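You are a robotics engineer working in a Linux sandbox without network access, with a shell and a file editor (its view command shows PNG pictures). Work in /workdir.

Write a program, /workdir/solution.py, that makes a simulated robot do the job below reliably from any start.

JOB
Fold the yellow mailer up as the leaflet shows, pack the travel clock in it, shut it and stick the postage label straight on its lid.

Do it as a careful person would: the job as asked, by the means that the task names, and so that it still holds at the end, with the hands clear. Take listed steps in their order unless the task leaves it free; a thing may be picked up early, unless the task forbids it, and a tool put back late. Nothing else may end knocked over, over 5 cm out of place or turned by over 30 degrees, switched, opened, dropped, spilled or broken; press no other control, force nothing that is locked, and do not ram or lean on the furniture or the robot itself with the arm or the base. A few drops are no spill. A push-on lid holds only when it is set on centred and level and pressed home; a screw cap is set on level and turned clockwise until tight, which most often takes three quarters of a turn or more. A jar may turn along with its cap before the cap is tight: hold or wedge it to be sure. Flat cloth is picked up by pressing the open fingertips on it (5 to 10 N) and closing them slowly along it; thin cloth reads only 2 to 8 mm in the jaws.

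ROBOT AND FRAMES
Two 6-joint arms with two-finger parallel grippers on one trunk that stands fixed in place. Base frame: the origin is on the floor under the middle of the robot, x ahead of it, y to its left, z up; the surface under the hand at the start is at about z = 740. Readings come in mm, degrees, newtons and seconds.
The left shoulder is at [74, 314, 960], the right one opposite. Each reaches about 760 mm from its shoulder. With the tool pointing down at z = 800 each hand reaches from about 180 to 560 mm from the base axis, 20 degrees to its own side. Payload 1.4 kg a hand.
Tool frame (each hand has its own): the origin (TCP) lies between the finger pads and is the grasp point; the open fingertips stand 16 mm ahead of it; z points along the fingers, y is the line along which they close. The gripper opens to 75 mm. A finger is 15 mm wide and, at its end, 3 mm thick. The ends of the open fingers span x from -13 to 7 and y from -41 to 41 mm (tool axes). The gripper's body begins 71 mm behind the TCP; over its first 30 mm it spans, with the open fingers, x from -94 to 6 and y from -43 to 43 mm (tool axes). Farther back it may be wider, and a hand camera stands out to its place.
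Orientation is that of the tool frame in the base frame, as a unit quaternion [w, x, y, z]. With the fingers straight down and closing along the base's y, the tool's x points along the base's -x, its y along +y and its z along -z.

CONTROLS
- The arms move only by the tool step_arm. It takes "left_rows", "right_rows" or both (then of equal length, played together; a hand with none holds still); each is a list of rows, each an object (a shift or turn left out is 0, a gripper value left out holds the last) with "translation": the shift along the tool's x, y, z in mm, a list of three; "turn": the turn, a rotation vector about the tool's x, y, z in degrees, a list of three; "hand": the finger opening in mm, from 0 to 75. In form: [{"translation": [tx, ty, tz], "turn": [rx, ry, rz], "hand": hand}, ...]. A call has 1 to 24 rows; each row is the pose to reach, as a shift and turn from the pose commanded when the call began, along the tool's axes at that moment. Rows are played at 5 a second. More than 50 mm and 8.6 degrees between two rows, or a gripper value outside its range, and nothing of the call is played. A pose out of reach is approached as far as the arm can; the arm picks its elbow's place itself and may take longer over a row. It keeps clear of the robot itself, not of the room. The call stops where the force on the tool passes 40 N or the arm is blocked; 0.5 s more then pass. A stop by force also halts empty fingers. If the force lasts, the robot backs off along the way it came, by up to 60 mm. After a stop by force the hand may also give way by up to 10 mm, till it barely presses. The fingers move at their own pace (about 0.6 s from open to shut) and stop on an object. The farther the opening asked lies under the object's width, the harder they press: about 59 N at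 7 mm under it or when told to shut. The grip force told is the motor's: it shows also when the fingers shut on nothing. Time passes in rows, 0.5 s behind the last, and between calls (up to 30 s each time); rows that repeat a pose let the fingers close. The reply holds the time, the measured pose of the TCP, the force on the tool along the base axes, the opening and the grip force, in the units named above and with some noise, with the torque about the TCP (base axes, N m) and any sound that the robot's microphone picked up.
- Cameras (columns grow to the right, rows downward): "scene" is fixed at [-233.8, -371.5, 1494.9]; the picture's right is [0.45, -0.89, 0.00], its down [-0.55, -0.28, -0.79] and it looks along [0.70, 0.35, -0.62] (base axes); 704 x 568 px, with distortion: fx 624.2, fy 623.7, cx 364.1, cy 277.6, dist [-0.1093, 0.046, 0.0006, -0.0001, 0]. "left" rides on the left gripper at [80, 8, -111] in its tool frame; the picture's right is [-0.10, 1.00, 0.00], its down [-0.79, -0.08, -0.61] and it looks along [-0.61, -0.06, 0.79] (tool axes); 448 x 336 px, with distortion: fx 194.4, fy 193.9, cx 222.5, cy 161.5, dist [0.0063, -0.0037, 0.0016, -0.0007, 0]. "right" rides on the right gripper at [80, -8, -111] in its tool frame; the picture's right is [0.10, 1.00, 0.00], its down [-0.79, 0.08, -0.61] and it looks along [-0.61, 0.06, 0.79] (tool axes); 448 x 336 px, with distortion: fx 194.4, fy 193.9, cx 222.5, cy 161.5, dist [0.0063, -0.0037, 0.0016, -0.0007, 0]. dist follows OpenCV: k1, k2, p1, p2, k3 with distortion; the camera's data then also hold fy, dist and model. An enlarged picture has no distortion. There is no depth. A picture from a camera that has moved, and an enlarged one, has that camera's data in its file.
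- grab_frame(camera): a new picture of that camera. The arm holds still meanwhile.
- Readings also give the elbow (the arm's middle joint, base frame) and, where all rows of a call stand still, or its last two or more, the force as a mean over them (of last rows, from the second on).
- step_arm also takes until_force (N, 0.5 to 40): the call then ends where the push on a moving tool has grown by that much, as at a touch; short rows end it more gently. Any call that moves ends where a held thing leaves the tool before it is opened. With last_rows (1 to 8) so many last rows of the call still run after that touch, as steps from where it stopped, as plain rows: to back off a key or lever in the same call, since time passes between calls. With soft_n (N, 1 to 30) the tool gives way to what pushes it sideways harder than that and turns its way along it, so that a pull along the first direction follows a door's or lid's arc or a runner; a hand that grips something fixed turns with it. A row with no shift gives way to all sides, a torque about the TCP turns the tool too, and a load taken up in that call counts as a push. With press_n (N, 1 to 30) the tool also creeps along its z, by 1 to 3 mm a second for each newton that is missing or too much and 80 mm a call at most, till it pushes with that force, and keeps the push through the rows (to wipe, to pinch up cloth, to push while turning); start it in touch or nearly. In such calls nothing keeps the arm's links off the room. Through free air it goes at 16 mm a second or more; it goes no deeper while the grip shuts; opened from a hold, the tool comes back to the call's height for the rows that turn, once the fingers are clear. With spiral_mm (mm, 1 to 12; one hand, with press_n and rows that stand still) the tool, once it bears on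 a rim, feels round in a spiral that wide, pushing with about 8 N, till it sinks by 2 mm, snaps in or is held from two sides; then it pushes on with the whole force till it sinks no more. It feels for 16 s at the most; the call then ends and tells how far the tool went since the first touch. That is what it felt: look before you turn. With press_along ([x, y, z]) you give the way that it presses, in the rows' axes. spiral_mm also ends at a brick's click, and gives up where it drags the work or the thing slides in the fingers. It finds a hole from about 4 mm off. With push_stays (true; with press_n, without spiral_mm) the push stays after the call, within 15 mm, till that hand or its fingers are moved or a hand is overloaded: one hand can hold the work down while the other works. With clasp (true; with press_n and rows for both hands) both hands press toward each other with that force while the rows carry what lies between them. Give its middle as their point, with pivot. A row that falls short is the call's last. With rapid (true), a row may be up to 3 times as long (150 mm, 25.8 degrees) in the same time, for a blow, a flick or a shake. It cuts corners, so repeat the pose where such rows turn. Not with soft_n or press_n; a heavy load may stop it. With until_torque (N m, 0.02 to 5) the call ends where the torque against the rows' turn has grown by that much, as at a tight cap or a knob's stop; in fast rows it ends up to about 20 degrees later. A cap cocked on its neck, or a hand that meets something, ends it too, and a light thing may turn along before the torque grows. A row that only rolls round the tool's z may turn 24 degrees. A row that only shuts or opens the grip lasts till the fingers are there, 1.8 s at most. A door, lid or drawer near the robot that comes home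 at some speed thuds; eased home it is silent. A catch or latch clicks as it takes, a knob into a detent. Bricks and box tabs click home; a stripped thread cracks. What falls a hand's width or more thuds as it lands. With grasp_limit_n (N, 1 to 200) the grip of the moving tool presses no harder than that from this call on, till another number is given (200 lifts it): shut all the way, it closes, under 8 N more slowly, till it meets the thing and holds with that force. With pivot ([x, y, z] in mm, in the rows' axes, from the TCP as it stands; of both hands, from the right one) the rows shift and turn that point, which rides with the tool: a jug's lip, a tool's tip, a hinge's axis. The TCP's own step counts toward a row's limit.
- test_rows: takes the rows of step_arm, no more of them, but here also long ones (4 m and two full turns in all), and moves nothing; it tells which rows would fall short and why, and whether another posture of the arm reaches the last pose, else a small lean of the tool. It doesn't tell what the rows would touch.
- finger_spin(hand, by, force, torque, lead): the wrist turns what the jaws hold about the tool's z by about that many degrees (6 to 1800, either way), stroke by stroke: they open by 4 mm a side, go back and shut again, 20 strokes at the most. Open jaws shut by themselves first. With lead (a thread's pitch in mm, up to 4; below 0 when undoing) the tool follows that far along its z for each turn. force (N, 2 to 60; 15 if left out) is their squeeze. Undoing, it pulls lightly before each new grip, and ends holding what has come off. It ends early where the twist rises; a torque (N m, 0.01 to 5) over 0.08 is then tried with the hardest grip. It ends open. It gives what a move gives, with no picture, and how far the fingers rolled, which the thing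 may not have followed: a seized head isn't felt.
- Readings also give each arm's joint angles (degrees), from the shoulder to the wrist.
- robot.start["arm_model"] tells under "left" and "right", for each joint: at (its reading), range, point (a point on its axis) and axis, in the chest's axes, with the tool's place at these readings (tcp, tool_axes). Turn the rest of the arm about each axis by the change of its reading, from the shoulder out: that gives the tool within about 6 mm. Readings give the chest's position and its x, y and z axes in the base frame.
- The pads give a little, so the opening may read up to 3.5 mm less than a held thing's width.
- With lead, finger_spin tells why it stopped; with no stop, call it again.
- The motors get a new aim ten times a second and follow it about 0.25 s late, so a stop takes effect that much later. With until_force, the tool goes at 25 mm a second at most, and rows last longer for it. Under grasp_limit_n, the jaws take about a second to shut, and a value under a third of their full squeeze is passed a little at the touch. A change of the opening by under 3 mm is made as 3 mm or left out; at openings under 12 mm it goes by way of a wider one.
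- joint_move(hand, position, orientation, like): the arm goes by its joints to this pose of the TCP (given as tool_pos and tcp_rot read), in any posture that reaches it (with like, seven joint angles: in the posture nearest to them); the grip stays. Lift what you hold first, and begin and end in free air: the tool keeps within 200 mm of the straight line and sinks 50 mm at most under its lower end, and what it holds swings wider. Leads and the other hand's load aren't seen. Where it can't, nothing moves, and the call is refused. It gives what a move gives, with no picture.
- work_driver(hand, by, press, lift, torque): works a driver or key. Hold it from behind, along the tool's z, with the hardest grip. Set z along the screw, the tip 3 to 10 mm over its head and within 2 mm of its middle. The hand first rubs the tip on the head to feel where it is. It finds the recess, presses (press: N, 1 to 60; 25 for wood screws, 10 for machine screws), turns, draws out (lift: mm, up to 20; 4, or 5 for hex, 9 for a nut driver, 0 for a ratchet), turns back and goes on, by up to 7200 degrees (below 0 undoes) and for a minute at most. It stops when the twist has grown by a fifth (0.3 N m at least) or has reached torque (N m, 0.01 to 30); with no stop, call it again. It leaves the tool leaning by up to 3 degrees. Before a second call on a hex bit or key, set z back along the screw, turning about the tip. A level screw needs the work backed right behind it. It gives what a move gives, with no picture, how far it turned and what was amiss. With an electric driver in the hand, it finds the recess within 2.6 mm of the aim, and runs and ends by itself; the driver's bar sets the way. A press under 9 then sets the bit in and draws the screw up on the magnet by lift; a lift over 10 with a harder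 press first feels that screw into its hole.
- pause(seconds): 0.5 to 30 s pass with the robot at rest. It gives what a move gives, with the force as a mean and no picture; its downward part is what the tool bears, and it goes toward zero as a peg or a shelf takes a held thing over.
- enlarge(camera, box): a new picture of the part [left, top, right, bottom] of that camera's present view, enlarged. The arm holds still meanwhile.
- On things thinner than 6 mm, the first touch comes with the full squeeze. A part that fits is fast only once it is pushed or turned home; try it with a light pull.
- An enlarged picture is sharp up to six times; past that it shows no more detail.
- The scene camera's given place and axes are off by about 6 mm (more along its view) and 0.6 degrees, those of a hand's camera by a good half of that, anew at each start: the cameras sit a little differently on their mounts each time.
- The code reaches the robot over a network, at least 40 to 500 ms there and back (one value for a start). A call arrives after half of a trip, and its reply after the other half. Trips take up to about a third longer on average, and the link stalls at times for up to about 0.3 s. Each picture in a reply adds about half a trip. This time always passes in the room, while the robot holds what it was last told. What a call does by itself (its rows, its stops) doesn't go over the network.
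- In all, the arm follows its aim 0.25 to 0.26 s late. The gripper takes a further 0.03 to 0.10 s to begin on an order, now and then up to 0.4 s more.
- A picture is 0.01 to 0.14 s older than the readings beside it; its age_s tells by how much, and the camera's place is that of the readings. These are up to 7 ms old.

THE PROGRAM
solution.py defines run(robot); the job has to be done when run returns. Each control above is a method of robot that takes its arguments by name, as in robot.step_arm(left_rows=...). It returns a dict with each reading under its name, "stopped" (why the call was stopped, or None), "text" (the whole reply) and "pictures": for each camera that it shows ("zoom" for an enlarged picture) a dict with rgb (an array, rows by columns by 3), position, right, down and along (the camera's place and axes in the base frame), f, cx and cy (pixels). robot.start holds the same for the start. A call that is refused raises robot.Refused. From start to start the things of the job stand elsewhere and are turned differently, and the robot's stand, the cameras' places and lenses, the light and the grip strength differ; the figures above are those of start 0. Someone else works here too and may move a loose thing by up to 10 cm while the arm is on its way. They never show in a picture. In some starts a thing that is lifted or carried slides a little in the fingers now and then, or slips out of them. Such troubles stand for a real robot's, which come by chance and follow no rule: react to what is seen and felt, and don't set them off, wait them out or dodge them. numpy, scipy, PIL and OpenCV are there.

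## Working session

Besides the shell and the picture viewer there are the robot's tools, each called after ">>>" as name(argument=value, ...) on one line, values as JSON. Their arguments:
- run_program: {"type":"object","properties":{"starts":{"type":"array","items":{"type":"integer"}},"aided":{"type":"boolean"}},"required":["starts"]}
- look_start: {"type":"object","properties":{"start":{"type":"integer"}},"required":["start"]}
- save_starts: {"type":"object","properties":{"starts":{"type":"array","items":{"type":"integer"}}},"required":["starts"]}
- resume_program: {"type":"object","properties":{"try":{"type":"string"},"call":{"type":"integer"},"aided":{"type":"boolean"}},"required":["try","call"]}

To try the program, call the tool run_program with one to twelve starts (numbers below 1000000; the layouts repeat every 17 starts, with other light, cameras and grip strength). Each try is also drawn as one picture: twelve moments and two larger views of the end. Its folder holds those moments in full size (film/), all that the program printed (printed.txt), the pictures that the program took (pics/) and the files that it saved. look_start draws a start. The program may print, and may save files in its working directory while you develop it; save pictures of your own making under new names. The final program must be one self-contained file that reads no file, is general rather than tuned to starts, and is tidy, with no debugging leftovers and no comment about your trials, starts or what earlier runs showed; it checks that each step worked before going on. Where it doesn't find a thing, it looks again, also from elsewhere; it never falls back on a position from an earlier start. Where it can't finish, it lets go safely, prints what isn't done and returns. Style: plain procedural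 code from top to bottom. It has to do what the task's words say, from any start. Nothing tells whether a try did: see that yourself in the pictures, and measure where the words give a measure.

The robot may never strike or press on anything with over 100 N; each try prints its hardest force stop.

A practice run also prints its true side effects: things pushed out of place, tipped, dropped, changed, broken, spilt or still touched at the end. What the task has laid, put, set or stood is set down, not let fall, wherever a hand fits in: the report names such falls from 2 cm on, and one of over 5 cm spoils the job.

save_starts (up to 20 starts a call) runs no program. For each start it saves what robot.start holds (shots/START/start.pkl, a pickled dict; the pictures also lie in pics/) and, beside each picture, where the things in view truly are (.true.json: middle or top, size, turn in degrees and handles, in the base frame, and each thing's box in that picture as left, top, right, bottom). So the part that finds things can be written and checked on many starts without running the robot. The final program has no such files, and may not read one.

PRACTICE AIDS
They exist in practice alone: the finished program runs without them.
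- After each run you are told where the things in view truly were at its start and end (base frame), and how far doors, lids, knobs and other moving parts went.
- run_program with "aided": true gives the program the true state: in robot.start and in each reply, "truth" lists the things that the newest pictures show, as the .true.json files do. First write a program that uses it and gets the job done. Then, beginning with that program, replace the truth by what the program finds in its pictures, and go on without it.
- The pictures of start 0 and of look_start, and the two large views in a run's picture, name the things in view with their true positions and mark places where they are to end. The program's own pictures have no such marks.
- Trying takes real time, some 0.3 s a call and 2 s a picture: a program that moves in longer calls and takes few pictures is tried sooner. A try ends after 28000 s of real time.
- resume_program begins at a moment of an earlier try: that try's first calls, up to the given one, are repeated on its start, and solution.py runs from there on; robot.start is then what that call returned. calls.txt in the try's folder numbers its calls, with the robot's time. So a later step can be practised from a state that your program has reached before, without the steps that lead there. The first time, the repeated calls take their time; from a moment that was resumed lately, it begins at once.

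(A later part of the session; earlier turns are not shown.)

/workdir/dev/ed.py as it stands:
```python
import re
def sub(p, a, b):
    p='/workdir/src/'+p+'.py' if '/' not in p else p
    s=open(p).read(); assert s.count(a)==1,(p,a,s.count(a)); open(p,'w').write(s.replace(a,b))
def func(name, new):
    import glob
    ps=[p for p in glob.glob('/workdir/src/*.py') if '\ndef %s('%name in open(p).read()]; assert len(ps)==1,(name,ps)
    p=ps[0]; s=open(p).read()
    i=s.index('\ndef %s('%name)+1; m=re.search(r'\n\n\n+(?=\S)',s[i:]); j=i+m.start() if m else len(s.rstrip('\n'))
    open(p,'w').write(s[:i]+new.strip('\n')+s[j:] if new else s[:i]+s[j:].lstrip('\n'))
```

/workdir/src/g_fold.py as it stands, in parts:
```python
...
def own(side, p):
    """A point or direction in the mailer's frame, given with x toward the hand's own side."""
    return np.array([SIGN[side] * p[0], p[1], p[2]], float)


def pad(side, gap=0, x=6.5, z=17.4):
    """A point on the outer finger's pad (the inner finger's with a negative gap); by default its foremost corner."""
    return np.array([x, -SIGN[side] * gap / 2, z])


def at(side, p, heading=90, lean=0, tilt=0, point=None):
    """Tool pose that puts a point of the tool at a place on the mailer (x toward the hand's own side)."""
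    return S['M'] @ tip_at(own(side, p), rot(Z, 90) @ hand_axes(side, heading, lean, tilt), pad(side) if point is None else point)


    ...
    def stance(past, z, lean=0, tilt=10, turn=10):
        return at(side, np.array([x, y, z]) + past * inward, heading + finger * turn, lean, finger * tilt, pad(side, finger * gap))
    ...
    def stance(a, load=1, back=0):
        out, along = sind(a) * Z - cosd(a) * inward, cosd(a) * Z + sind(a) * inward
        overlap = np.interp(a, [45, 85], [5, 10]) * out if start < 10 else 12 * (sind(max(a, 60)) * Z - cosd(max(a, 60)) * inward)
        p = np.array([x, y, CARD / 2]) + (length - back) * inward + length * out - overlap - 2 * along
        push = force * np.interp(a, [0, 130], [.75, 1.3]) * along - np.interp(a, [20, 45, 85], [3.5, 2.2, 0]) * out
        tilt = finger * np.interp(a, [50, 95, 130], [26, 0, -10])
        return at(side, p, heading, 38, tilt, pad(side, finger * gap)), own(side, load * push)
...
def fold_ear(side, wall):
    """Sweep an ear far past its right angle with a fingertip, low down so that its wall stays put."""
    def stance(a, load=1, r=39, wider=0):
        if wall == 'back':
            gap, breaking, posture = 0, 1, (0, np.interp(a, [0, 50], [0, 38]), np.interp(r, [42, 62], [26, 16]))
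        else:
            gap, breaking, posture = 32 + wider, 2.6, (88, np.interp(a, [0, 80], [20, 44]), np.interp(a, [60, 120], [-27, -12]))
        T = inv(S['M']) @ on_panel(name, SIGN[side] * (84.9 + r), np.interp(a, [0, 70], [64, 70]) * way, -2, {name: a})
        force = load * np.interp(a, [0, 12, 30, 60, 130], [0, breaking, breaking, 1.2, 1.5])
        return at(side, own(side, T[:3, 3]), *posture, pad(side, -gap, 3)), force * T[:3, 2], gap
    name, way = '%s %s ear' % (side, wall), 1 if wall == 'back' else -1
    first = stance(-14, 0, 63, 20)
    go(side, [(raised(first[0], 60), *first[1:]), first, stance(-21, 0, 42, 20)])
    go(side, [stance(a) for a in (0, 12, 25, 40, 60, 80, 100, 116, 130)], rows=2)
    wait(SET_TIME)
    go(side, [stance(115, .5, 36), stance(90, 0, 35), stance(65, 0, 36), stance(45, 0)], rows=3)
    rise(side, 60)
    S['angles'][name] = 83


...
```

```bash
cd /workdir && cat src/h_shut.py; cat src/i_things.py; cat dev/devtools.py; cat mk fin
```

```text
# ---------------------------------------------------------------- shutting

def on_lid(T, lid=None):
    """A tool pose that was laid out for an upright lid, carried to the lid as it stands or to another angle of it."""
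    upright = on_panel('lid', 0, 0, angles={'back': 90, 'lid': 0})
    return on_panel('lid', 0, 0, angles=None if lid is None else {'lid': lid}) @ inv(upright) @ T


def on_wing(a, r, out=0):
    """A point of the upright lid's wing, bent by a, that far from its crease and from its middle plane."""
    return 76.6 + r * cosd(a) + out * sind(a), 51.5 - r * sind(a) + out * cosd(a), 110


def on_tuck(a, r, out=0):
    return 0, 51.5 - r * sind(a) + out * cosd(a), 149 + r * cosd(a) + out * sind(a)


def fold_wing(side):
    """While the other hand holds the upright lid, turn a wing forward in the grip, then fold it far under between the fingers."""
    def handle(a, r=17):
        return on_lid(at(side, on_wing(a, r), 90 - a, 50, 0, pad(side, 0, -2)))

    def fork(*stops):
        move(**{side: [(on_lid(at(side, (x, 51.5 - depth, 110), 90, 55, 0, pad(side, -gap, -2))), own(side, -force * X), gap)
                       for x, depth, gap, force in stops],
                other: [(hold, own(side, (force, 0, -3))) for *_, force in stops]}, rows=3)
    name, other = side + ' wing', OTHER[side]
    now, hold = S['angles'][name], on_lid(at(other, (52, 51.5, 165), 90, 58))
    move(**{side: [raised(handle(now, 70), 15), handle(now)], other: [hold @ pose(-50 * Z), hold]}, hands=(36, 36))
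    move(**{side: handle(now), other: hold}, hands=(0, 0), rows=2)
    go(side, [handle(a) for a in np.linspace(now, 100, 7)[1:]], hold=10)
    go(side, [handle(78), handle(54)])
    grip(side, 26)
    go(side, handle(54, 58))
    fork((126, 18, 34, 0), (97, 19, 34, .4), (88, 25, 36, 1.6), (77, 28, 36, 3), (64, 27, 34, 3.3), (53, 24, 25, 3))
    wait(SET_TIME)
    fork((58, 53, 60, 0), (125, 53, 60, 0))
    go(other, [(hold, None, 0), (hold, None, 30), hold @ pose(-50 * Z)], rows=3)
    S['angles'][name] = 83


def back_out(side, gap=30, way=50):
    T = S['aim'][side]
    go(side, [T, (T, None, gap), T @ pose(-way * Z)], rows=3)


def lag(side, way):
    """How far the fingertips fall short of their aim along a direction in the mailer's axes."""
    return (apply(S['aim'][side], TIP) - apply(tool(side), TIP)) @ S['M'][:3, :3] @ way


def bend_tuck():
    """While the left hand holds the lid by its wing, turn the tuck flap forward in the grip and push it on with the upper finger."""
    def wing(a):
        return on_lid(at('left', on_wing(a, 25), 90 - a, 58, 0, pad('left', 0, -2)))

    def stance(a, gap=0, force=0, r=28):
        T = on_lid(at('right', np.add(on_tuck(a, r, gap / 12), 30 * X), 90, 32, -min(a, 72), pad('right', gap)))
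        return T, force * np.array([0, np.interp(a, [70, 110], [-.2, .2]), -1]), gap
    now = S['angles']['tuck']
    move(parked('left'), parked('right'))
    move([wing(82) @ pose(-50 * Z), wing(82)], at('right', (80, 20, 230), 90, 40), hands=(36, 40))
    grip('left', 0)
    go('right', [stance(now)[0] @ pose(-50 * Z), stance(now)[0]])
    grip('right', 0)
    go('right', [stance(a) for a in np.linspace(now, 72, 7)[1:]], hold=5)
    go('right', [stance(*p) for p in ((78, 8, 3, 28), (85, 16, 4.5, 30), (98, 26, 5, 30))], rows=3)
    force = 4.5
    for _ in range(10):
        go('right', stance(112, 30, force, 27), rows=3)
        force = np.clip(force + np.clip(lag('right', -Z) / 6 - .3, -3, 1), 1, 10)
    go('right', [stance(*p) for p in ((95, 30, 3, 29), (72, 34, 0, 29), (45, 40, 0, 31))], rows=3)
    go('right', [shifted(S['aim']['right'], 70, 0, 10), parked('right')])
    go('left', wing(92), rows=3)
    back_out('left')
    S['angles']['tuck'] = 62


def forked(lid, tuck, r, gap, inward=0, closing=0):
    """The open fingers over the lid's edge, the near one on the tuck flap, pushing toward the lid's crease and round it."""
    T = at('right', np.add(on_tuck(tuck, r, 2), 14 * X), 90, 34, lid + np.interp(lid, [5, 75], [8, -48]), pad('right', -gap))
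    return on_lid(T, lid), rot(X, lid) @ [0, -closing, -inward], gap


def fork_tuck():
    """Slip the open fingers over the lid's edge, which folds the tuck flap under."""
    lid, tuck = S['angles']['lid'], min(S['angles']['tuck'], 78)
    first = forked(lid, tuck - 14, 32, 48)
    go('right', [shifted(first[0], 70, 0, 35), raised(first[0], 25), first], 48)
    for stop in ((tuck + 3, 32, 46, 3, .5), (86, 31, 44, 5), (103, 30, 38, 5.5), (121, 29, 27, 5.5)):
        go('right', forked(lid, *stop), rows=3)


def back_box():
    """Set the left fingers on the table behind the mailer, so that it cannot slide away."""
    def stance(x, y, z):
        return at('left', (x, y, z), 90, 36, 19)
    go('left', [stance(120, 85, 90), stance(30, 80, 30), stance(-20, 72, 10), stance(-20, 57, 7)], 0)
    go('left', [stance(-20, 57, -1), (stance(-20, 57, 0), -14 * Z)], rows=3)


def lower_lid():
    """Carry the lid down in the fork until its flap is behind the front wall, then push it home with the far finger."""
    def carry(a, closing):
        for _ in range(3):
            go('right', forked(a, 120, 29, 27 + a / 30, 4.5, closing), mm=7)
            behind = lag('right', rot(X, a) @ -Y)
            closing = min(closing + .2 * max(behind - 7, 0), 5.5)
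            if behind < 11:
                break
        return closing

    def pressing(lid, tilt, gap, force):
        return on_lid(at('right', (14, 53, 122), 90, 34, lid + tilt, pad('right', gap)), lid), np.array([0, .3, -force]), gap
    lid, closing = S['angles']['lid'], 2.5
    move(parked('left'), [parked('right'), at('right', (120, -10, 205), 90, 36)])
    if lid > 20:
        back_box()
    fork_tuck()
    if lid <= 20:
        closing = carry(26, carry(14, closing))
        back_box()
    for a in (36, 46, 56, 64, 72):
        if a > lid:
            closing = carry(a, closing)
    for stop in ((75, -44, 31, 3), (77, -33, 38, 3), (81, -20, 46, 4), (86, -8, 50, 5), (90, -3, 50, 8)):
        go('right', pressing(*stop), rows=4)
    let_up('right', 115)
    go('right', [raised(parked('right'), 30), parked('right')])
    let_up('left', 30, -15)
    go('left', [shifted(S['aim']['left'], -130, 0, 50), parked('left')])
    S['angles'].update({'lid': 90, 'tuck': 90, 'left wing': 88, 'right wing': 88})


def press_lid():
    move(at('left', (200, -20, 135), 60, 25), at('right', (0, -30, 100), 20, 22), hands=(None, 50))
    hold_down('right', 0, -32, 50, 22, 12, 0, z=51)
    wait(5)
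    let_up('right', 50)
    S['angles'].update(lid=90, tuck=90)


# ---------------------------------------------------------------- the clock and the label

CLOCK = np.array([72., 50., 24.])
LABEL = np.array([60., 84.])
FEEDER_TOP = TABLE + 75
LYING = (20, 20, 3, .5, .5, 20)
HANGING = (8, 8, 3, 4, 1.5, 8)


def rectangle(size):
    return np.array([(-1, -1), (1, -1), (1, 1), (-1, 1)]) * np.asarray(size)[:2] / 2


def blue_mask(view):
    rgb = cv2.GaussianBlur(view['rgb'].astype(np.float32), (0, 0), .7) + 8
    plain = rgb[rgb.max(2) < 258]
    red, green, blue = np.moveaxis(rgb / np.median(plain[plain.min(1) >= np.percentile(plain.min(1), 80)], axis=0), 2, 0)
    mask = (blue > 1.19 * red) & (blue > 1.06 * green) & (red < .6) & (hand_mask(view) == 0)
    return cv2.morphologyEx(np.uint8(mask), cv2.MORPH_CLOSE, np.ones((5, 5)))


def spot_clock(view):
    """The clock's pose in a picture, from the outline of its blue case; None if it is not in full view."""
    turns = np.arange(0, 360, 10)
    ways = np.c_[cosd(turns), sind(turns)]
    case = np.array([(*(c + r * w), z) for c in rectangle(CLOCK - 10) for w in ways[::3] for r, z in ((4.5, 6), (4.5, 20), (2, 24))])
    best = (1.2, None)
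    for contour in sorted(cv2.findContours(blue_mask(view), cv2.RETR_EXTERNAL, cv2.CHAIN_APPROX_NONE)[0], key=len)[-3:]:
        if len(contour) < 40:
            continue
        extent = (contour[:, 0] @ ways.T).max(0) + .3
        centre = on_level(view, contour[:, 0], TABLE + CLOCK[2] / 2).mean(0)
        mm = np.linalg.norm(centre - view['pose'][:3, 3]) / view['f']

        def misses(x):
            return np.r_[((project(view, apply(flat(*x), case)) @ ways.T).max(0) - extent) * mm, (x[3] - TABLE) / 2]
        for yaw in (0, 45, 90, 135):
            fit = least_squares(misses, [*centre[:2], yaw, TABLE], max_nfev=20)
            best = min(best, (np.sqrt(np.mean(fit.fun ** 2)) / max(1, mm), flat(*fit.x[:3])), key=lambda b: b[0])
    return best[1]


def fit_label(view, L, spread, reaches=(10, 6, 3, 2)):
    """Fit the edges of the flat label, which is bright in blue against the feeder and the mailer alike.

    spread tells how far it may lie from the pose L along and about each of its axes. Gives None if it is not there."""
    edges = np.array(edge_points(rectangle(LABEL), 3))
    points, out = (np.c_[part, np.zeros(len(edges))] for part in (edges[:, :2], edges[:, 2:]))
    blue, hands = cv2.GaussianBlur(view['rgb'][..., 2].astype(np.float32), (0, 0), .7), hand_mask(view)
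    mm = np.linalg.norm(L[:3, 3] - view['pose'][:3, 3]) / view['f']
    x = np.zeros(7)

    def misses(x):
        back = inv(L @ twist(x))
        c, p = apply(back, view['pose'][:3, 3]), apply(back, found)
        return ((c + (p - c) * (c[2] / (c[2] - p[:, 2]))[:, None] - points) * out).sum(1)[ok] - x[6]
    for reach in reaches:
        steps = np.arange(-4 * reach - 8, 4 * reach + 9) * max(mm, .8) / 2
        line = project(view, apply(L @ twist(x), points[:, None] + steps[:, None] * out[:, None]))
        b = sample(blue, line)
        shift, height = strongest(b[:, 6:-10] - np.maximum(b[:, 10:-6], np.maximum(b[:, 13:-3], b[:, 16:])), steps[8:-8])
        found = apply(L @ twist(x), points + shift[:, None] * out)
        ok = (height > .2 * np.percentile(b, 85)) & (sample(hands, project(view, found)) == 0)
        if ok.sum() < 30:
            return None
        x = least_squares(lambda x: np.r_[np.arctan(misses(x) * 4 / reach) * reach / 4, x / np.r_[spread, .2 * mm]], x).x
    return L @ twist(x) if (np.abs(misses(x)) < max(.9, .6 * mm)).sum() > .4 * len(edges) else None


def spot_label(view):
    """The pose of the label on its dark feeder in a picture, its y axis pointing away from its free end; or None."""
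    cell = 3
    x, y = np.meshgrid(np.arange(150, 800, cell), np.arange(-600, 600, cell))
    q = project(view, np.dstack([x, y, np.full(x.shape, FEEDER_TOP)])).astype(np.float32)
    light = cv2.dilate(view['rgb'].max(2), np.ones((2, 2)))
    vote = np.clip(6 * (light / np.percentile(light, 90) - .55), -1, 1) * (hand_mask(view) == 0) * ~yellow_mask(view)
    votes = cv2.remap(np.float32(vote), q[..., 0], q[..., 1], cv2.INTER_LINEAR)
    best = (.45, None)
    for yaw in range(-174, 0, 6):
        scores = []
        for size, centre, sign in ((LABEL, (0, 0), 1), ((24, 70), (-45, 25), -1), ((24, 70), (45, 25), -1), ((100, 30), (0, 61), -1)):
            shape = np.zeros((71, 71), np.float32)
            cv2.fillPoly(shape, [np.int32((rectangle(size) + centre) @ rot(Z, yaw)[:2, :2].T / cell + 35.5)], 1)
            scores.append(cv2.filter2D(votes, -1, sign * shape / shape.sum(), borderType=cv2.BORDER_CONSTANT))
        _, score, _, (col, row) = cv2.minMaxLoc((np.min(scores, 0) + np.mean(scores, 0)) / 2)
        if score > best[0]:
            best = (score, flat(x[row, col], y[row, col], yaw, FEEDER_TOP))
    return None if best[1] is None else fit_label(view, best[1], LYING)


def seek(side, spot, name):
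    """Look for a thing on a hand's own side of the table, from one place after another."""
    for x, y, heading, lean in ((315, 300, 0, 24), (400, 250, 0, 24), (260, 370, 0, 5), (380, 360, -15, 30), (330, 170, 25, 15)):
        go(side, tip_at([x, 50 - SIGN[side] * y, 915], hand_axes(side, heading, lean)), 75)
        T = spot(look(side))
        if T is not None:
            return T
    raise Failed('the %s was not found' % name)


def clock_grip(C):
    """A tool pose that takes the clock across its width, and how much it leans along its length."""
    first = wrap(-yaw_of(C) - 20, 180) + 20
    for lean, tilt in ((12, 0), (24, 0), (12, -15), (12, 15), (24, -25), (24, 25)):
        for heading in (first, wrap(first + 180)):
            T = tip_at(apply(C, [0, 0, 6]), hand_axes('left', heading, lean, tilt))
            if all(wrist_points('left', raised(T, z), 75) is not None for z in (0, 50)):
                return T, lean
    raise Failed('the clock is out of reach')


def holds_clock():
    return 43 < opening('left') < 56


def take_clock():
    C = seek('left', spot_clock, 'clock')
    for height in (90, 48, 48, 48):
        go('left', raised(clock_grip(C)[0], height), 75, hold=2)
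        before, C = C, spot_clock(look('left'))
        if C is None:
            return None
        if height < 50 and np.linalg.norm(C[:3, 3] - before[:3, 3]) < 6:
            break
    T, lean = clock_grip(C)
    go('left', [raised(T, 26), T], mm=10)
    grip('left', 38, 7, grasp_limit_n=45)
    go('left', raised(T, 12), mm=5)
    if holds_clock():
        return lean
    go('left', T, 75, rows=3, grasp_limit_n=200)
    return None


def set_clock_down(ways):
    """Carry the clock along these ways, as long as it stays in the fingers, and let it go at the end of the last."""
    for way in ways + [(ways[-1], -2 * Z)]:
        if holds_clock():
            go('left', way, mm=15, rows=3)
    go('left', S['aim']['left'], 58, rows=4, grasp_limit_n=200)
    go('left', S['aim']['left'] @ pose(-62 * Z))


def move_clock(place):
    if take_clock() is not None:
        T = tip_at([*place, TABLE + 6], S['aim']['left'][:3, :3])
        set_clock_down([raised(T, 12), T])
    rise('left', 50, 75)


def pack_clock():
    """Carry the clock low over the table, then lower it into the mailer along the open lid."""
    move(parked('left'), parked('right'))
    lean = take_clock()
    if lean is None:
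        rise('left', 100, 75)
        return
    T = at('left', (0, -4, CARD + 9), 90, lean, np.clip(83 - S['angles']['back'] - S['angles']['lid'], -14, -8), TIP)
    over = T @ pose(-60 * np.array([sind(lean), 0, cosd(lean)]))
    set_clock_down([[shifted(over, -190, -20, -48), shifted(over, -150, -15, -48)], shifted(over, -140, -15), [shifted(over, 0, -15), over], T])
    go('left', [shifted(S['aim']['left'], 0, -25, 10), shifted(S['aim']['left'], -90, -25, 30), parked('left')])


def clock_packed(views):
    for view in views:
        floor = np.zeros(view['yellow'].shape, np.uint8)
        fill_convex(floor, view, apply(S['M'], np.c_[rectangle([160, 100]), np.full(4, CARD + CLOCK[2])]))
        if blue_mask(view)[floor > 0].sum() > .015 * floor.sum():
            return True
    return False


def label_grip(L, skew, pitch, y=-24, z=0, point=TIP):
    """Tool pose with the fingers over and under the label's near end."""
    return L @ tip_at([0, y, z], rot(X, -pitch) @ axes([-sind(skew), cosd(skew), 0], y=-Z), point)


def label_goal(slope=0):
    """The label's place on the lid, its near end raised by an angle."""
< truncated lines 324-350 >
...tch = label_posture(L)
    before = jaws(48, 0, 13, -14)[0]
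    way = [raised(before @ pose(14 * Z), 72), raised(before @ pose(-2 * Z), 25), before]
    go('right', way, 48, rows=3, hold=1)
    L = fit_label(look('right'), L, (5, 5, 5, 1, 1, 3))
    note('   label', None if L is None else untwist(inv(near) @ L))
    if L is None:
        go('right', way[::-1])
        return None
    go('right', jaws(48, 0, 13), rows=5, hold=1)
    go('right', [jaws(gap, share * pitch) for gap, share in ((30, .1), (14, .55), (0, .85), (0, .85))], rows=3)
    go('right', [label_grip(L, skew, pitch + 3, -13, z) for z in (53, 80)], mm=6)
    hover = label_grip(label_goal(), skew, 33, -11, 60)
    go('right', [shifted(hover, 110, 0, 45), raised(hover, 15), hover])
    for lookout in lookouts:
        go('left', lookout, hold=2)
        view = look('left')
        for turn in (0, -16, 16):
            L = fit_label(view, tool('right') @ inv(label_grip(np.eye(4), skew + turn, -6, -27)), HANGING, (16, 10, 6, 3, 2))
            if L is not None:
                note('   hanging', untwist(inv(tool('right') @ inv(label_grip(np.eye(4), skew, -6, -27))) @ L))
                return L
    return None


def lay_label(L):
    """Set the label's far edge on the lid, roll it down, and press it on all over."""
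    T = label_goal(np.degrees(np.arccos(L[2, 2]))) @ inv(L) @ S['aim']['right']
    held = apply(inv(L) @ S['aim']['right'], TIP)
    way = [tip_at(apply(label_goal(a), held), T[:3, :3]) for a in (38, 28, 16, 6)]
    go('right', [raised(way[0], 10)] + way, mm=4)
    hold_down('left', -19, 16, 28, 42, 6, 98, z=50)
    go('right', way[-1] @ pose(-5 * Y), 14, rows=3)
    go('right', [shifted(S['aim']['right'], x, y) for x, y in ((3, -22), (60, -24))], mm=4)
    go('right', shifted(S['aim']['right'], 110, 20, 45))
    go('right', parked('right'))
    for x, y in ((0, -13), (-18, -18), (18, -18), (18, 21), (-18, 21)):
        T = at('left', (x - 21, y, 50), 90, 30)
        go('left', [S['aim']['left'], raised(S['aim']['left'], 20), raised(T, 20), raised(T, 3), (T, -8 * Z)], rows=2, hold=2)
    let_up('left', 40)
    go('left', parked('left'))
import pickle, os, sys, time
np.set_printoptions(suppress=True, precision=2, linewidth=200)
DEV = {'calls': 0, 'truth': {}, 'out': None}
SHORT = {'front wall': 'F', 'back wall': 'B', 'lid': 'L', 'tuck flap': 'T'}
for _s in ('left', 'right'):
    for _n, _k in (('outer wall', 'o'), ('wall top', 't'), ('inner wall', 'i'), ('front ear', 'fe'), ('back ear', 'be'), ('lid wing', 'w')):
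        SHORT[_s + ' ' + _n] = _s[0] + _k


STAGES = 'calibrate slide_blank slide_box move_clock raise_wing break_creases set_back_wall set_front_wall fold_ears raise_side_wall roll_side_wall pinch_side_wall seat_tab lock_side_wall inspect fold_wing bend_tuck fork_tuck lower_lid press_lid take_clock pack_clock take_label lay_label'


def note(*a):
    if DEV['out'] is None:
        DEV['out'] = open('notes.txt', 'a')
    print(*a, file=DEV['out'], flush=True)


class Spy:
    def __init__(self, robot):
        self.robot = robot; self.start = robot.start; self.Refused = robot.Refused
        self.take(robot.start)

    def take(self, r):
        DEV['truth'] = {t['name']: t for t in r.get('truth', [])}
        DEV.setdefault('seen', {}).update(DEV['truth'])
        DEV.setdefault('things', {}).update({n: t for n, t in DEV['truth'].items() if n in ('travel clock', 'label feeder', 'postage label')})

    def __getattr__(self, name):
        def call(**kw):
            r = getattr(self.robot, name)(**kw)
            DEV['calls'] += 1
            self.take(r)
            return r
        return call


def truth_text():
    T = DEV['truth']
    if 'yellow mailer' not in T:
        return ''
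    m = T['yellow mailer']
    head = 'M %g %g %g y%g t%g ' % (*m['centre'], m['yaw'], m['tilt'])
    head, DEV['head'] = head if head != DEV.get('head') else '', head
    last, out = DEV.setdefault('last', {}), []
    for n, k in SHORT.items():
        if 'yellow mailer ' + n in T and abs(T['yellow mailer ' + n]['now'] - last.get(k, 0)) > DEV.get('step', 1.5):
            last[k] = T['yellow mailer ' + n]['now']; out.append('%s=%d' % (k, round(last[k])))
    return head + '| ' + ' '.join(out)


def truth_M():
    m = DEV['truth']['yellow mailer']
    return flat(m['centre'][0], m['centre'][1], m['yaw'])


def heard():
    r = S['reply']
    known = ('time', 'left_', 'right_', 'chest', 'left joints allow', 'right joints allow')
    extra = [l for l in r['text'].split('\n') if not l.startswith(known)]
    if 'M' in S:
        Mi = inv(S['M'])
        o = '#%d t%.0f ' % (DEV['calls'], r['time'])
        for side in SIDES:
            P = DEV.get('point', {}).get(side, TIP)
            p = apply(Mi @ tool(side), P)
            moved = np.linalg.norm(p - DEV.get(side, 0)) > 2 or np.abs(S['cmd'][side] - DEV.get(side + 'c', 0)).max() > .01 or abs(opening(side) - DEV.get(side + 'o', 0)) > .5
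            if moved:
                DEV[side] = p; DEV[side + 'c'] = S['cmd'][side]; DEV[side + 'o'] = opening(side)
                o += '%s(%.0f %.0f %.0f) e(%.0f %.0f %.0f) f(%.0f %.0f %.0f) o%.1f ' % (side[0].upper(), *p, *(p - apply(Mi @ S['aim'][side], P)), *felt(side), opening(side))
        note(o.replace('-0 ','0 ').replace('-0)','0)'), truth_text(), warnings(), *extra)
    if DEV.get('strict') and (r['stopped'] and 'held thing' not in r['stopped'] or 'out of reach' in r['text']):
        raise SystemExit('stopped')


def keep(view):
    d = {k: v for k, v in view.items()}
    d['rgb'] = cv2.imencode('.png', view['rgb'])[1]
    d['truth'] = DEV['truth']; d['M'] = S.get('M'); d['angles'] = dict(S.get('angles', {}))
    os.makedirs('views', exist_ok=True)
    pickle.dump(d, open('views/%04d_%s.pkl' % (DEV['calls'], view['name']), 'wb'))


def shot(centre=(0, 0, 30), size=170, hands=()):
    v = dict(S['scene0']); v['pose'] = camera_pose(v)
    c = apply(S['M'], centre); q = project(v, c); w = size * v['f'] / np.linalg.norm(c - v['pose'][:3, 3])
    look('scene', [max(0, q[0] - w), max(0, q[1] - .8 * w), min(704, q[0] + w), min(568, q[1] + .8 * w)])
    for h in hands:
        look(h)


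def checkpoint(name):
    state = {k: v for k, v in S.items() if k != 'robot'}
    state['reply'] = {k: v for k, v in S['reply'].items() if k != 'pictures'}
    pickle.dump((state, DEV['calls'], S['robot'].start), open('cp_%s.pkl' % name, 'wb'))


def staged(f):
    def g(*a, **k):
        r = f(*a, **k)
        checkpoint(DEV['calls'])
        if 'DRY' not in globals():
            note('==', f.__name__, *[v for v in a if isinstance(v, str)], DEV['calls'], r if isinstance(r, (int, float)) else '')
        return r
    g.__name__ = f.__name__
    return g


def dev_begin(robot, restore=None):
    spy = Spy(robot)
    for n in STAGES.split():
        if n in globals():
            globals()[n] = staged(globals()[n])
    if isinstance(restore, list):
        restore = min(restore, key=lambda r: abs(pickle.load(open('/workdir/runs/%s/cp_%s.pkl' % r, 'rb'))[0]['reply']['time'] - robot.start.get('time', 0)))
    if restore:
        state, DEV['calls'], spy.start = pickle.load(open('/workdir/runs/%s/cp_%s.pkl' % restore, 'rb'))
        S['adrift'] = set(); S.update(state); S['robot'] = spy
    else:
        begin(spy)
        S['scene0'] = robot.start['pictures']['scene']


def zoom(side, p, size=40):
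    v = dict(S['robot'].start['pictures'][side])
    v['pose'] = camera_pose(v) if side == 'scene' else tool(side) @ twist(S['cal'][side][12:18]) @ S['mount'][side]
    c = apply(S['M'], p); q = project(v, c); w = max(size * v['f'] / np.linalg.norm(c - v['pose'][:3, 3]), 20)
    H, W = v['rgb'].shape[:2]
    w = min(w, W / 2 - 1)
    q = np.clip(q, [w, .75 * w], [W - w, H - .75 * w])
    return look(side, [q[0] - w, q[1] - .75 * w, q[0] + w, q[1] + .75 * w])


TRUE = {'front': 'front wall', 'back': 'back wall', 'lid': 'lid', 'tuck': 'tuck flap'}
for _s in ('left', 'right'):
    for _n, _k in (('outer wall', 'outer'), ('wall top', 'top'), ('inner wall', 'inner'), ('front ear',) * 2, ('back ear',) * 2, ('lid wing', 'wing')):
        TRUE[_s + ' ' + _k] = _s + ' ' + _n


def fitted(score, stray, D):
    T = DEV.get('seen', {}); last = DEV.setdefault('fit', {}); out = []
    for n, a in S['angles'].items():
        t = T.get('yellow mailer ' + TRUE[n], {}).get('now')
        if abs(a - last.get(n, 0)) > 4 or t is not None and abs(t - a) > 6 and n not in S['locked']:
            last[n] = a; out.append('%s=%.0f/%s' % (SHORT[TRUE[n]], a, '' if t is None else round(t)))
    note('  fit %.2f s%.3f d(%.0f %.0f %.1f)' % (score, stray, *D[:2, 3], yaw_of(D)), *out)


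def felt(side):
    q = joints(side)
    T, p, a = chain(side, q)
    goal = T @ inv(read_pose(side)) @ S['cmd'][side]
    c = q.copy()
    for _ in range(5):
        U, p2, a2 = chain(side, c)
        c += np.linalg.lstsq(np.c_[np.radians(np.cross(a2, U[:3, 3] - p2)), a2].T, np.r_[goal[:3, 3] - U[:3, 3], rotvec(goal[:3, :3] @ U[:3, :3].T)], rcond=1e-3)[0]
    behind = c - q - S['lag'][side][1] * weight_torque(side, q) - S['lag'][side][2] - S['lag'][side][0] * S['way'][side]
    give = np.degrees(np.cross(a, apply(T, TIP) - p) / 1000 / STIFFNESS[:, None])
    return S['M'][:3, :3].T @ np.linalg.lstsq(give, behind, rcond=None)[0]


def cloud(gap):
    key = ('cloud', round(gap))
    if key not in DEV:
        out = []
        for part in hand_parts(gap):
            c = part.reshape(2, 2, 2, 3)
            n = [2 + int(np.linalg.norm(np.diff(c, axis=k), axis=3).max() / 9) for k in range(3)]
            w = [np.c_[1 - np.linspace(0, 1, k), np.linspace(0, 1, k)] for k in n]
            g = np.einsum('ia,jb,kc,abcd->ijkd', *w, c)
            m = np.ones(n, bool); m[1:-1, 1:-1, 1:-1] = False
            out.append(g[m])
        DEV[key] = np.concatenate(out)
    return DEV[key]


def warn(key, value):
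    w = DEV.setdefault('warn', {})
    w[key] = min(w.get(key, 1e9), value)


def warnings():
    return ' '.join('!%s=%.0f' % kv for kv in DEV.pop('warn', {}).items())


def slab_gap(U, p, c):
    f = lambda C: np.hypot(np.maximum(C[:, 0] - 130, 0), np.maximum(C[:, 2] - 850, 0)) - 30
    return min((f(apply(U, c)) + 10 * (c[:, 0] > 60)).min(), f(p[3:5]).min() - 44, p[3, 0] - 147)


def planned(goals):
    from scipy.spatial import cKDTree
    P = {}
    for side in SIDES:
        T, gap = goals[side][:2] if side in goals else (S['aim'][side], None)
        gap = S['hand'][side] if gap is None else gap
        c = cloud(gap)
        U, p, a = true_chain(side, S['q'][side], S['cal'][side], weight_torque(side, S['q'][side]))
        push = goals[side][2] if side in goals else S['push'][side]
        Uc, pc, ac = chain(side, S['q'][side] + np.degrees(np.cross(a, apply(U, TIP) - p) @ push / 1000 / STIFFNESS))
        ball = np.array([unit(v) for v in np.random.RandomState(0).randn(40, 3)]) * 45
        pm, am = (pc, ac) if side in goals else chain(side, S['q'][side])[1:]
        ax = -SIGN[side] * am[4]; e = unit(np.cross(ax, [.3, .2, 1])); g = np.cross(ax, e)
        motor = [pm[4] + h * ax + k * (cosd(t) * e + sind(t) * g) for h in (-30, 5, 38) for t in range(0, 360, 20) for k in (38, 19)]
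        P[side] = np.concatenate([apply(T, c), motor] + [ball + x for x in (p[3], (p[3] + p[4]) / 2, (2 * p[3] + p[2]) / 3)])
        if side in goals:
            short = np.linalg.norm(untwist(inv(U) @ T))
            if short > 2:
                warn(side[0] + 'short', -short)
            low = P[side][:len(c)][c[:, 2] < -30, 2].min() - TABLE
            if low < 10:
                warn(side[0] + 'table', low)
            x = slab_gap(Uc, pc, cloud(max(gap, DEV.get('g0', S['hand'])[side])))
            if x < 14:
                warn(side[0] + 'slab', x)
            if 'DRY' in globals():
                from scipy.spatial import ConvexHull
                if ('hull', round(gap)) not in DEV:
                    DEV['hull', round(gap)] = [ConvexHull(part).equations for part in hand_parts(gap)]
                for name, U in panel_poses(S['angles']).items():
                    if ('grid', name) not in DEV:
                        r, k = np.nonzero(PANEL_MAP[::3, ::3] == NAMES.index(name))
                        DEV['grid', name] = np.c_[k * 3 - 250, r * 3 - 250, np.full(len(r), 1.5)]
                    g = apply(inv(T) @ S['M'] @ U, DEV['grid', name])
                    depth = min((g @ e[:, :3].T + e[:, 3]).max(1).min() for e in DEV['hull', round(gap)])
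                    w = apply(S['M'] @ U, DEV['grid', name]) - p[4]
                    h = -SIGN[side] * w @ a[4]
                    r = np.sqrt(np.maximum((w ** 2).sum(1) - h ** 2, 0))
                    wrist = np.maximum(np.maximum(h - 38, -60 - h), r - 34).min()
                    if wrist < DEV.get('wrist', 8):
                        warn(side[0] + 'wrist' + (SHORT[TRUE[name]] if name in TRUE else name), wrist)
                    if depth < DEV.get('depth', 1.5):
                        warn(side[0] + ':' + (SHORT[TRUE[name]] if name in TRUE else name), depth)
            for name, t in DEV.get('things', {}).items():
                d = np.linalg.norm(np.maximum(np.abs(apply(inv(flat(*t['centre'][:2], t['yaw'], t['centre'][2])), P[side])) - np.array(t['size']) / 2, 0), axis=1).min()
                if d < 10:
                    warn(side[0] + name.split()[1], d)
    dd, ii = cKDTree(P['left']).query(P['right'], distance_upper_bound=30)
    d = dd.min()
    if d < DEV.get("apart", 14):
        if DEV.get('where'):
            print('   near', apply(inv(S['M']), P['right'][dd.argmin()]), len(P['left']) - ii[dd.argmin()], len(dd) - dd.argmin())
        warn('hands', d)


def okay(side, T, gap=0, floor=8):
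    c = hand_parts(gap).reshape(-1, 3)
    return apply(T, c[c[:, 2] < -30])[:, 2].min() > TABLE + floor and wrist_points(side, T, gap) is not None


def span(values, test):
    good = [v for v in values if test(v)]
    return '%d..%d' % (good[0], good[-1]) if good else '-'




def dry(**a):
    if 'DRY' in globals():
        S['angles'].update({n: a[SHORT[TRUE[n]]] for n in TRUE if SHORT[TRUE[n]] in a})


def full(robot):
    spy = Spy(robot)
    for n in STAGES.split():
        globals()[n] = staged(globals()[n])
    DEV['step'] = 2
    DEV['point'] = {s: pad(s) for s in SIDES}
    S['scene0'] = robot.start['pictures']['scene']
    main(spy)


main = run
#!/bin/bash
cd /workdir; cat src/[a-y]_*.py dev/devtools.py dev/${1:-x}.py > solution.py; python3 -c "import solution"; date
#!/usr/bin/env python3
"""build the final solution.py"""
import glob,re,os,ast
os.chdir('/workdir')
s=open('src/_head.txt').read()+'\n\n\n'.join(open(f).read().strip('\n') for f in sorted(glob.glob('src/[a-y]_*.py')))+'\n'
s=re.sub(r'(?m)^ *(note|heard|keep|planned|fitted)\(.*\)\n','',s)
ast.parse(s); assert not re.search(r'\b(note|heard|keep|planned|fitted|open)\(',s)
open('solution.py','w').write(s)
print(len(s.split('\n')),'lines; longest',max(map(len,s.split('\n'))))
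```

```bash
cd /workdir && cat seg; ./seg 087 17 186 222 260; echo; ./seg 087 29 178 206 260
```

```text
#!/bin/bash
# ./seg run start from to : log lines between call numbers
d=$(ls -d /workdir/runs/$(printf %03d $1)_* | grep -E "start$2(_|$)" | head -1)
awk -v a=$3 -v b=$4 '/^#/{n=substr($1,2)+0} n>=a&&n<=b' $d/notes.txt | sed 's/ t[0-9]* / /; s/  */ /g; s/stops so far.*stopped in/STOP/; s/ stops so far.*//' | cut -c1-${5:-170}
./seg: line 3: printf: 087: invalid octal number
ls: cannot access '/workdir/runs/000_*': No such file or directory
awk: fatal: cannot open file `/notes.txt' for reading: No such file or directory
./seg: line 3: printf: 087: invalid octal number
ls: cannot access '/workdir/runs/000_*': No such file or directory
awk: fatal: cannot open file `/notes.txt' for reading: No such file or directory
```

```bash
cd /workdir && ./seg 87 17 186 222 300; echo; ./seg 87 29 178 206 300; grep -h "^#196" runs/087*start17*/notes.txt | cut -c1-900
```

```text
#186 L(-160 -23 108) e(0 2 -2) f(0 -1 2) o74.9 R(115 -40 126) e(-1 0 0) f(0 0 0) o74.9 | 
#187 R(47 -12 10) e(2 0 -1) f(-1 1 -1) o24.1 | 
#188 R(50 -13 1) e(5 -1 -2) f(0 0 -20) o24.1 | 
#189 L(-90 54 96) e(0 0 -1) f(0 0 0) o35.6 | 
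#190 L(-90 56 97) e(1 2 1) f(0 0 0) o2.2 | 
#191 L(-93 71 95) e(2 -5 2) f(-1 1 -1) o2.2 | lw=-21 !lshort=-5
#192 L(-93 68 96) e(2 1 1) f(-1 0 0) o2.2 | B=78 lw=5 
#193 L(-94 67 96) e(2 1 1) f(0 0 0) o29.9 | 
#194 L(-146 63 111) e(-2 1 1) f(0 0 -1) o29.9 | 
#195 L(-149 -26 107) e(1 -1 2) f(0 1 -2) o29.9 | 
#196 L(-147 -44 35) e(-20 6 19) f(0 -1 2) o51.8 R(43 -10 4) e(-2 2 1) f(0 0 0) o24.1 M 377 49 741 y-90 t0 | STOP row 12 (left hand): the force on the tool passed its limit at 40 N (the readings are from after the stop); the commanded pose is now the measured one
#197 L(-148 -44 35) e(-1 0 0) f(1 1 -2) o51.8 |
#198 R(44 -11 3) e(1 -1 -1) f(0 0 0) o24.1 |
#199 L(-156 -53 72) e(0 2 2) f(0 1 -2) o51.8 |
#200 R(61 -17 35) e(5 -5 -5) f(-1 0 1) o24.1 |
#201 L(-157 -57 177) e(-2 -2 3) f(1 3 -4) o51.8 |
#202 R(58 -13 169) e(1 -1 -3) f(-1 0 0) o24.1 |
#205 L(-270 -89 227) e(0 1 0) f(0 0 0) o74.9 R(55 -10 176) e(-1 1 4) f(-1 0 -1) o24.1 |
#206 R(275 -92 228) e(1 -1 1) f(0 0 -1) o74.9 |
#207 L(-114 -42 129) e(-1 2 2) f(1 1 -2) o74.9 R(112 -43 127) e(-1 0 0) f(0 0 0) o74.9 |
 fit 0.93 s0.000 d(-1 1 0.0) B=77/78 lw=2/5
== inspect 209 
#210 L(-160 -25 111) e(0 0 1) f(0 0 -1) o74.9 |
#211 R(43 -13 11) e(-2 -1 0) f(-1 0 0) o24.1 |
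#212 R(47 -14 1) e(2 -2 -2) f(0 0 -20) o24.1 |
#213 L(-152 -24 106) e(-2 1 1) f(0 0 0) o74.9 |
#214 L(-141 -54 13) e(-14 -4 -2) f(3 2 -4) o51.8 |
#215 L(-67 -35 22) e(-1 -21 -11) f(0 1 2) o32.0 | F=94 lfe=15
#216 M 377 49 741 y-91 t0 |
#217 L(-119 -25 31) e(-1 -4 -2) f(1 1 -2) o32.0 M 379 48 741 y-92 t0 | F=86 lfe=18
#218 L(-119 -20 91) e(-1 1 -2) f(-1 -1 3) o32.0 | F=81 lfe=15
#219 L(-152 -24 105) e(-2 1 0) f(0 0 0) o32.0 |
#220 L(-123 70 12) e(-1 1 2) f(0 0 0) o0.0 |
#221 L(-60 26 27) e(1 4 3) f(1 0 1) o0.0 | B=73 lbe=129
#222 |

#178 L(-94 72 95) e(0 -2 1) f(-1 0 -1) o2.2 | lw=-23 
#179 L(-95 66 96) e(1 1 1) f(-1 0 -1) o2.2 | B=79 lw=5 
#180 L(-96 66 95) e(0 1 0) f(0 0 0) o30.0 | 
#181 L(-144 61 111) e(0 0 0) f(0 0 0) o30.0 | 
#182 L(-151 -24 105) e(-1 1 0) f(0 0 0) o30.0 | 
#183 L(-147 -49 28) e(-20 1 11) f(0 -2 4) o52.1 R(44 -11 4) e(-1 1 1) f(0 0 0) o24.0 M 391 46 741 y-92 t0 | F=61 STOP row 12 (left hand): the force on the tool passed its limit at 48 N (the readings are from after the stop); the commanded pose is now the measured one
#184 L(-146 -47 29) e(2 2 1) f(0 -1 1) o52.1 |
#185 R(46 -10 4) e(2 0 0) f(0 0 0) o24.0 |
#186 L(-152 -57 68) e(4 4 4) f(0 1 -3) o52.1 |
#187 R(61 -17 37) e(5 -4 -4) f(-1 0 0) o24.0 |
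#188 L(-154 -59 176) e(1 1 3) f(0 0 -1) o52.1 |
#189 R(60 -12 166) e(3 0 -5) f(-1 0 1) o24.0 |
#192 L(-272 -90 226) e(0 0 -1) f(0 0 1) o74.9 R(57 -12 174) e(0 1 2) f(0 0 -1) o24.0 |
#193 R(272 -94 227) e(0 -1 0) f(0 0 0) o74.9 |
#194 L(-113 -43 126) e(0 0 -1) f(0 0 1) o74.9 R(114 -44 127) e(1 -1 0) f(0 0 0) o74.9 |
 fit 0.98 s0.000 d(-0 1 -0.9) F=61/61 lw=2/5
== inspect 196 
#197 L(-159 -25 110) e(1 0 0) f(0 0 0) o74.9 |
#198 R(46 -14 11) e(1 -2 0) f(0 0 0) o24.0 |
#199 R(50 -15 0) e(5 -3 -3) f(0 0 -20) o24.0 |
#200 L(-150 -24 105) e(0 1 0) f(0 0 0) o74.9 |
#201 L(-132 -48 14) e(-5 2 0) f(1 0 1) o52.1 |
#202 L(-100 -22 21) e(-35 -5 -13) f(11 2 -5) o32.6 M 391 45 741 y-92 t0 | F=93 lfe=64
#203 |
#204 L(-119 -23 33) e(-1 0 0) f(0 0 0) o31.9 | F=77 lfe=42
#205 L(-119 -21 94) e(0 2 0) f(0 -1 1) o31.9 |
#206 L(-150 -25 104) e(0 0 -1) f(0 0 1) o31.9 |
#196 t363 L(-147 -44 35) e(-20 6 19) f(0 -1 2) o51.8 R(43 -10 4) e(-2 2 1) f(0 0 0) o24.1  M 377 49 741 y-90 t0 |   stops so far: 1, the hardest at 40 N stopped in row 12 (left hand): the force on the tool passed its limit at 40 N (the readings are from after the stop); the commanded pose is now the measured one
```

```bash
cd /workdir && python3 - <<'E'
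import sys; sys.path.insert(0,'dev')
from ed import *
sub('g_fold',"""        return at(side, own(side, T[:3, 3]), *posture, pad(side, -gap, 3)), force * T[:3, 2], gap
""","""        return at(side, own(side, (*T[:2, 3], max(T[2, 3], 11))), *posture, pad(side, -gap, 3)), force * T[:3, 2], gap
""")
sub('g_fold',"""first, stance(-21, 0, 42, 20)])
""","""first, stance(-21, 0, 42, 20)], mm=22)
""")
E
./dry t | grep -E "slab|hands|short|table|Error|seconds" | cut -c1-200; ./mk f
```

```text
close_sides:117 turn_ears_in:97 perform:37 attempt:28 fold_ears:279 twist_wing:199 !l:lw=-4 !lshort=-2
seconds 673.4
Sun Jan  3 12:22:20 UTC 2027
```

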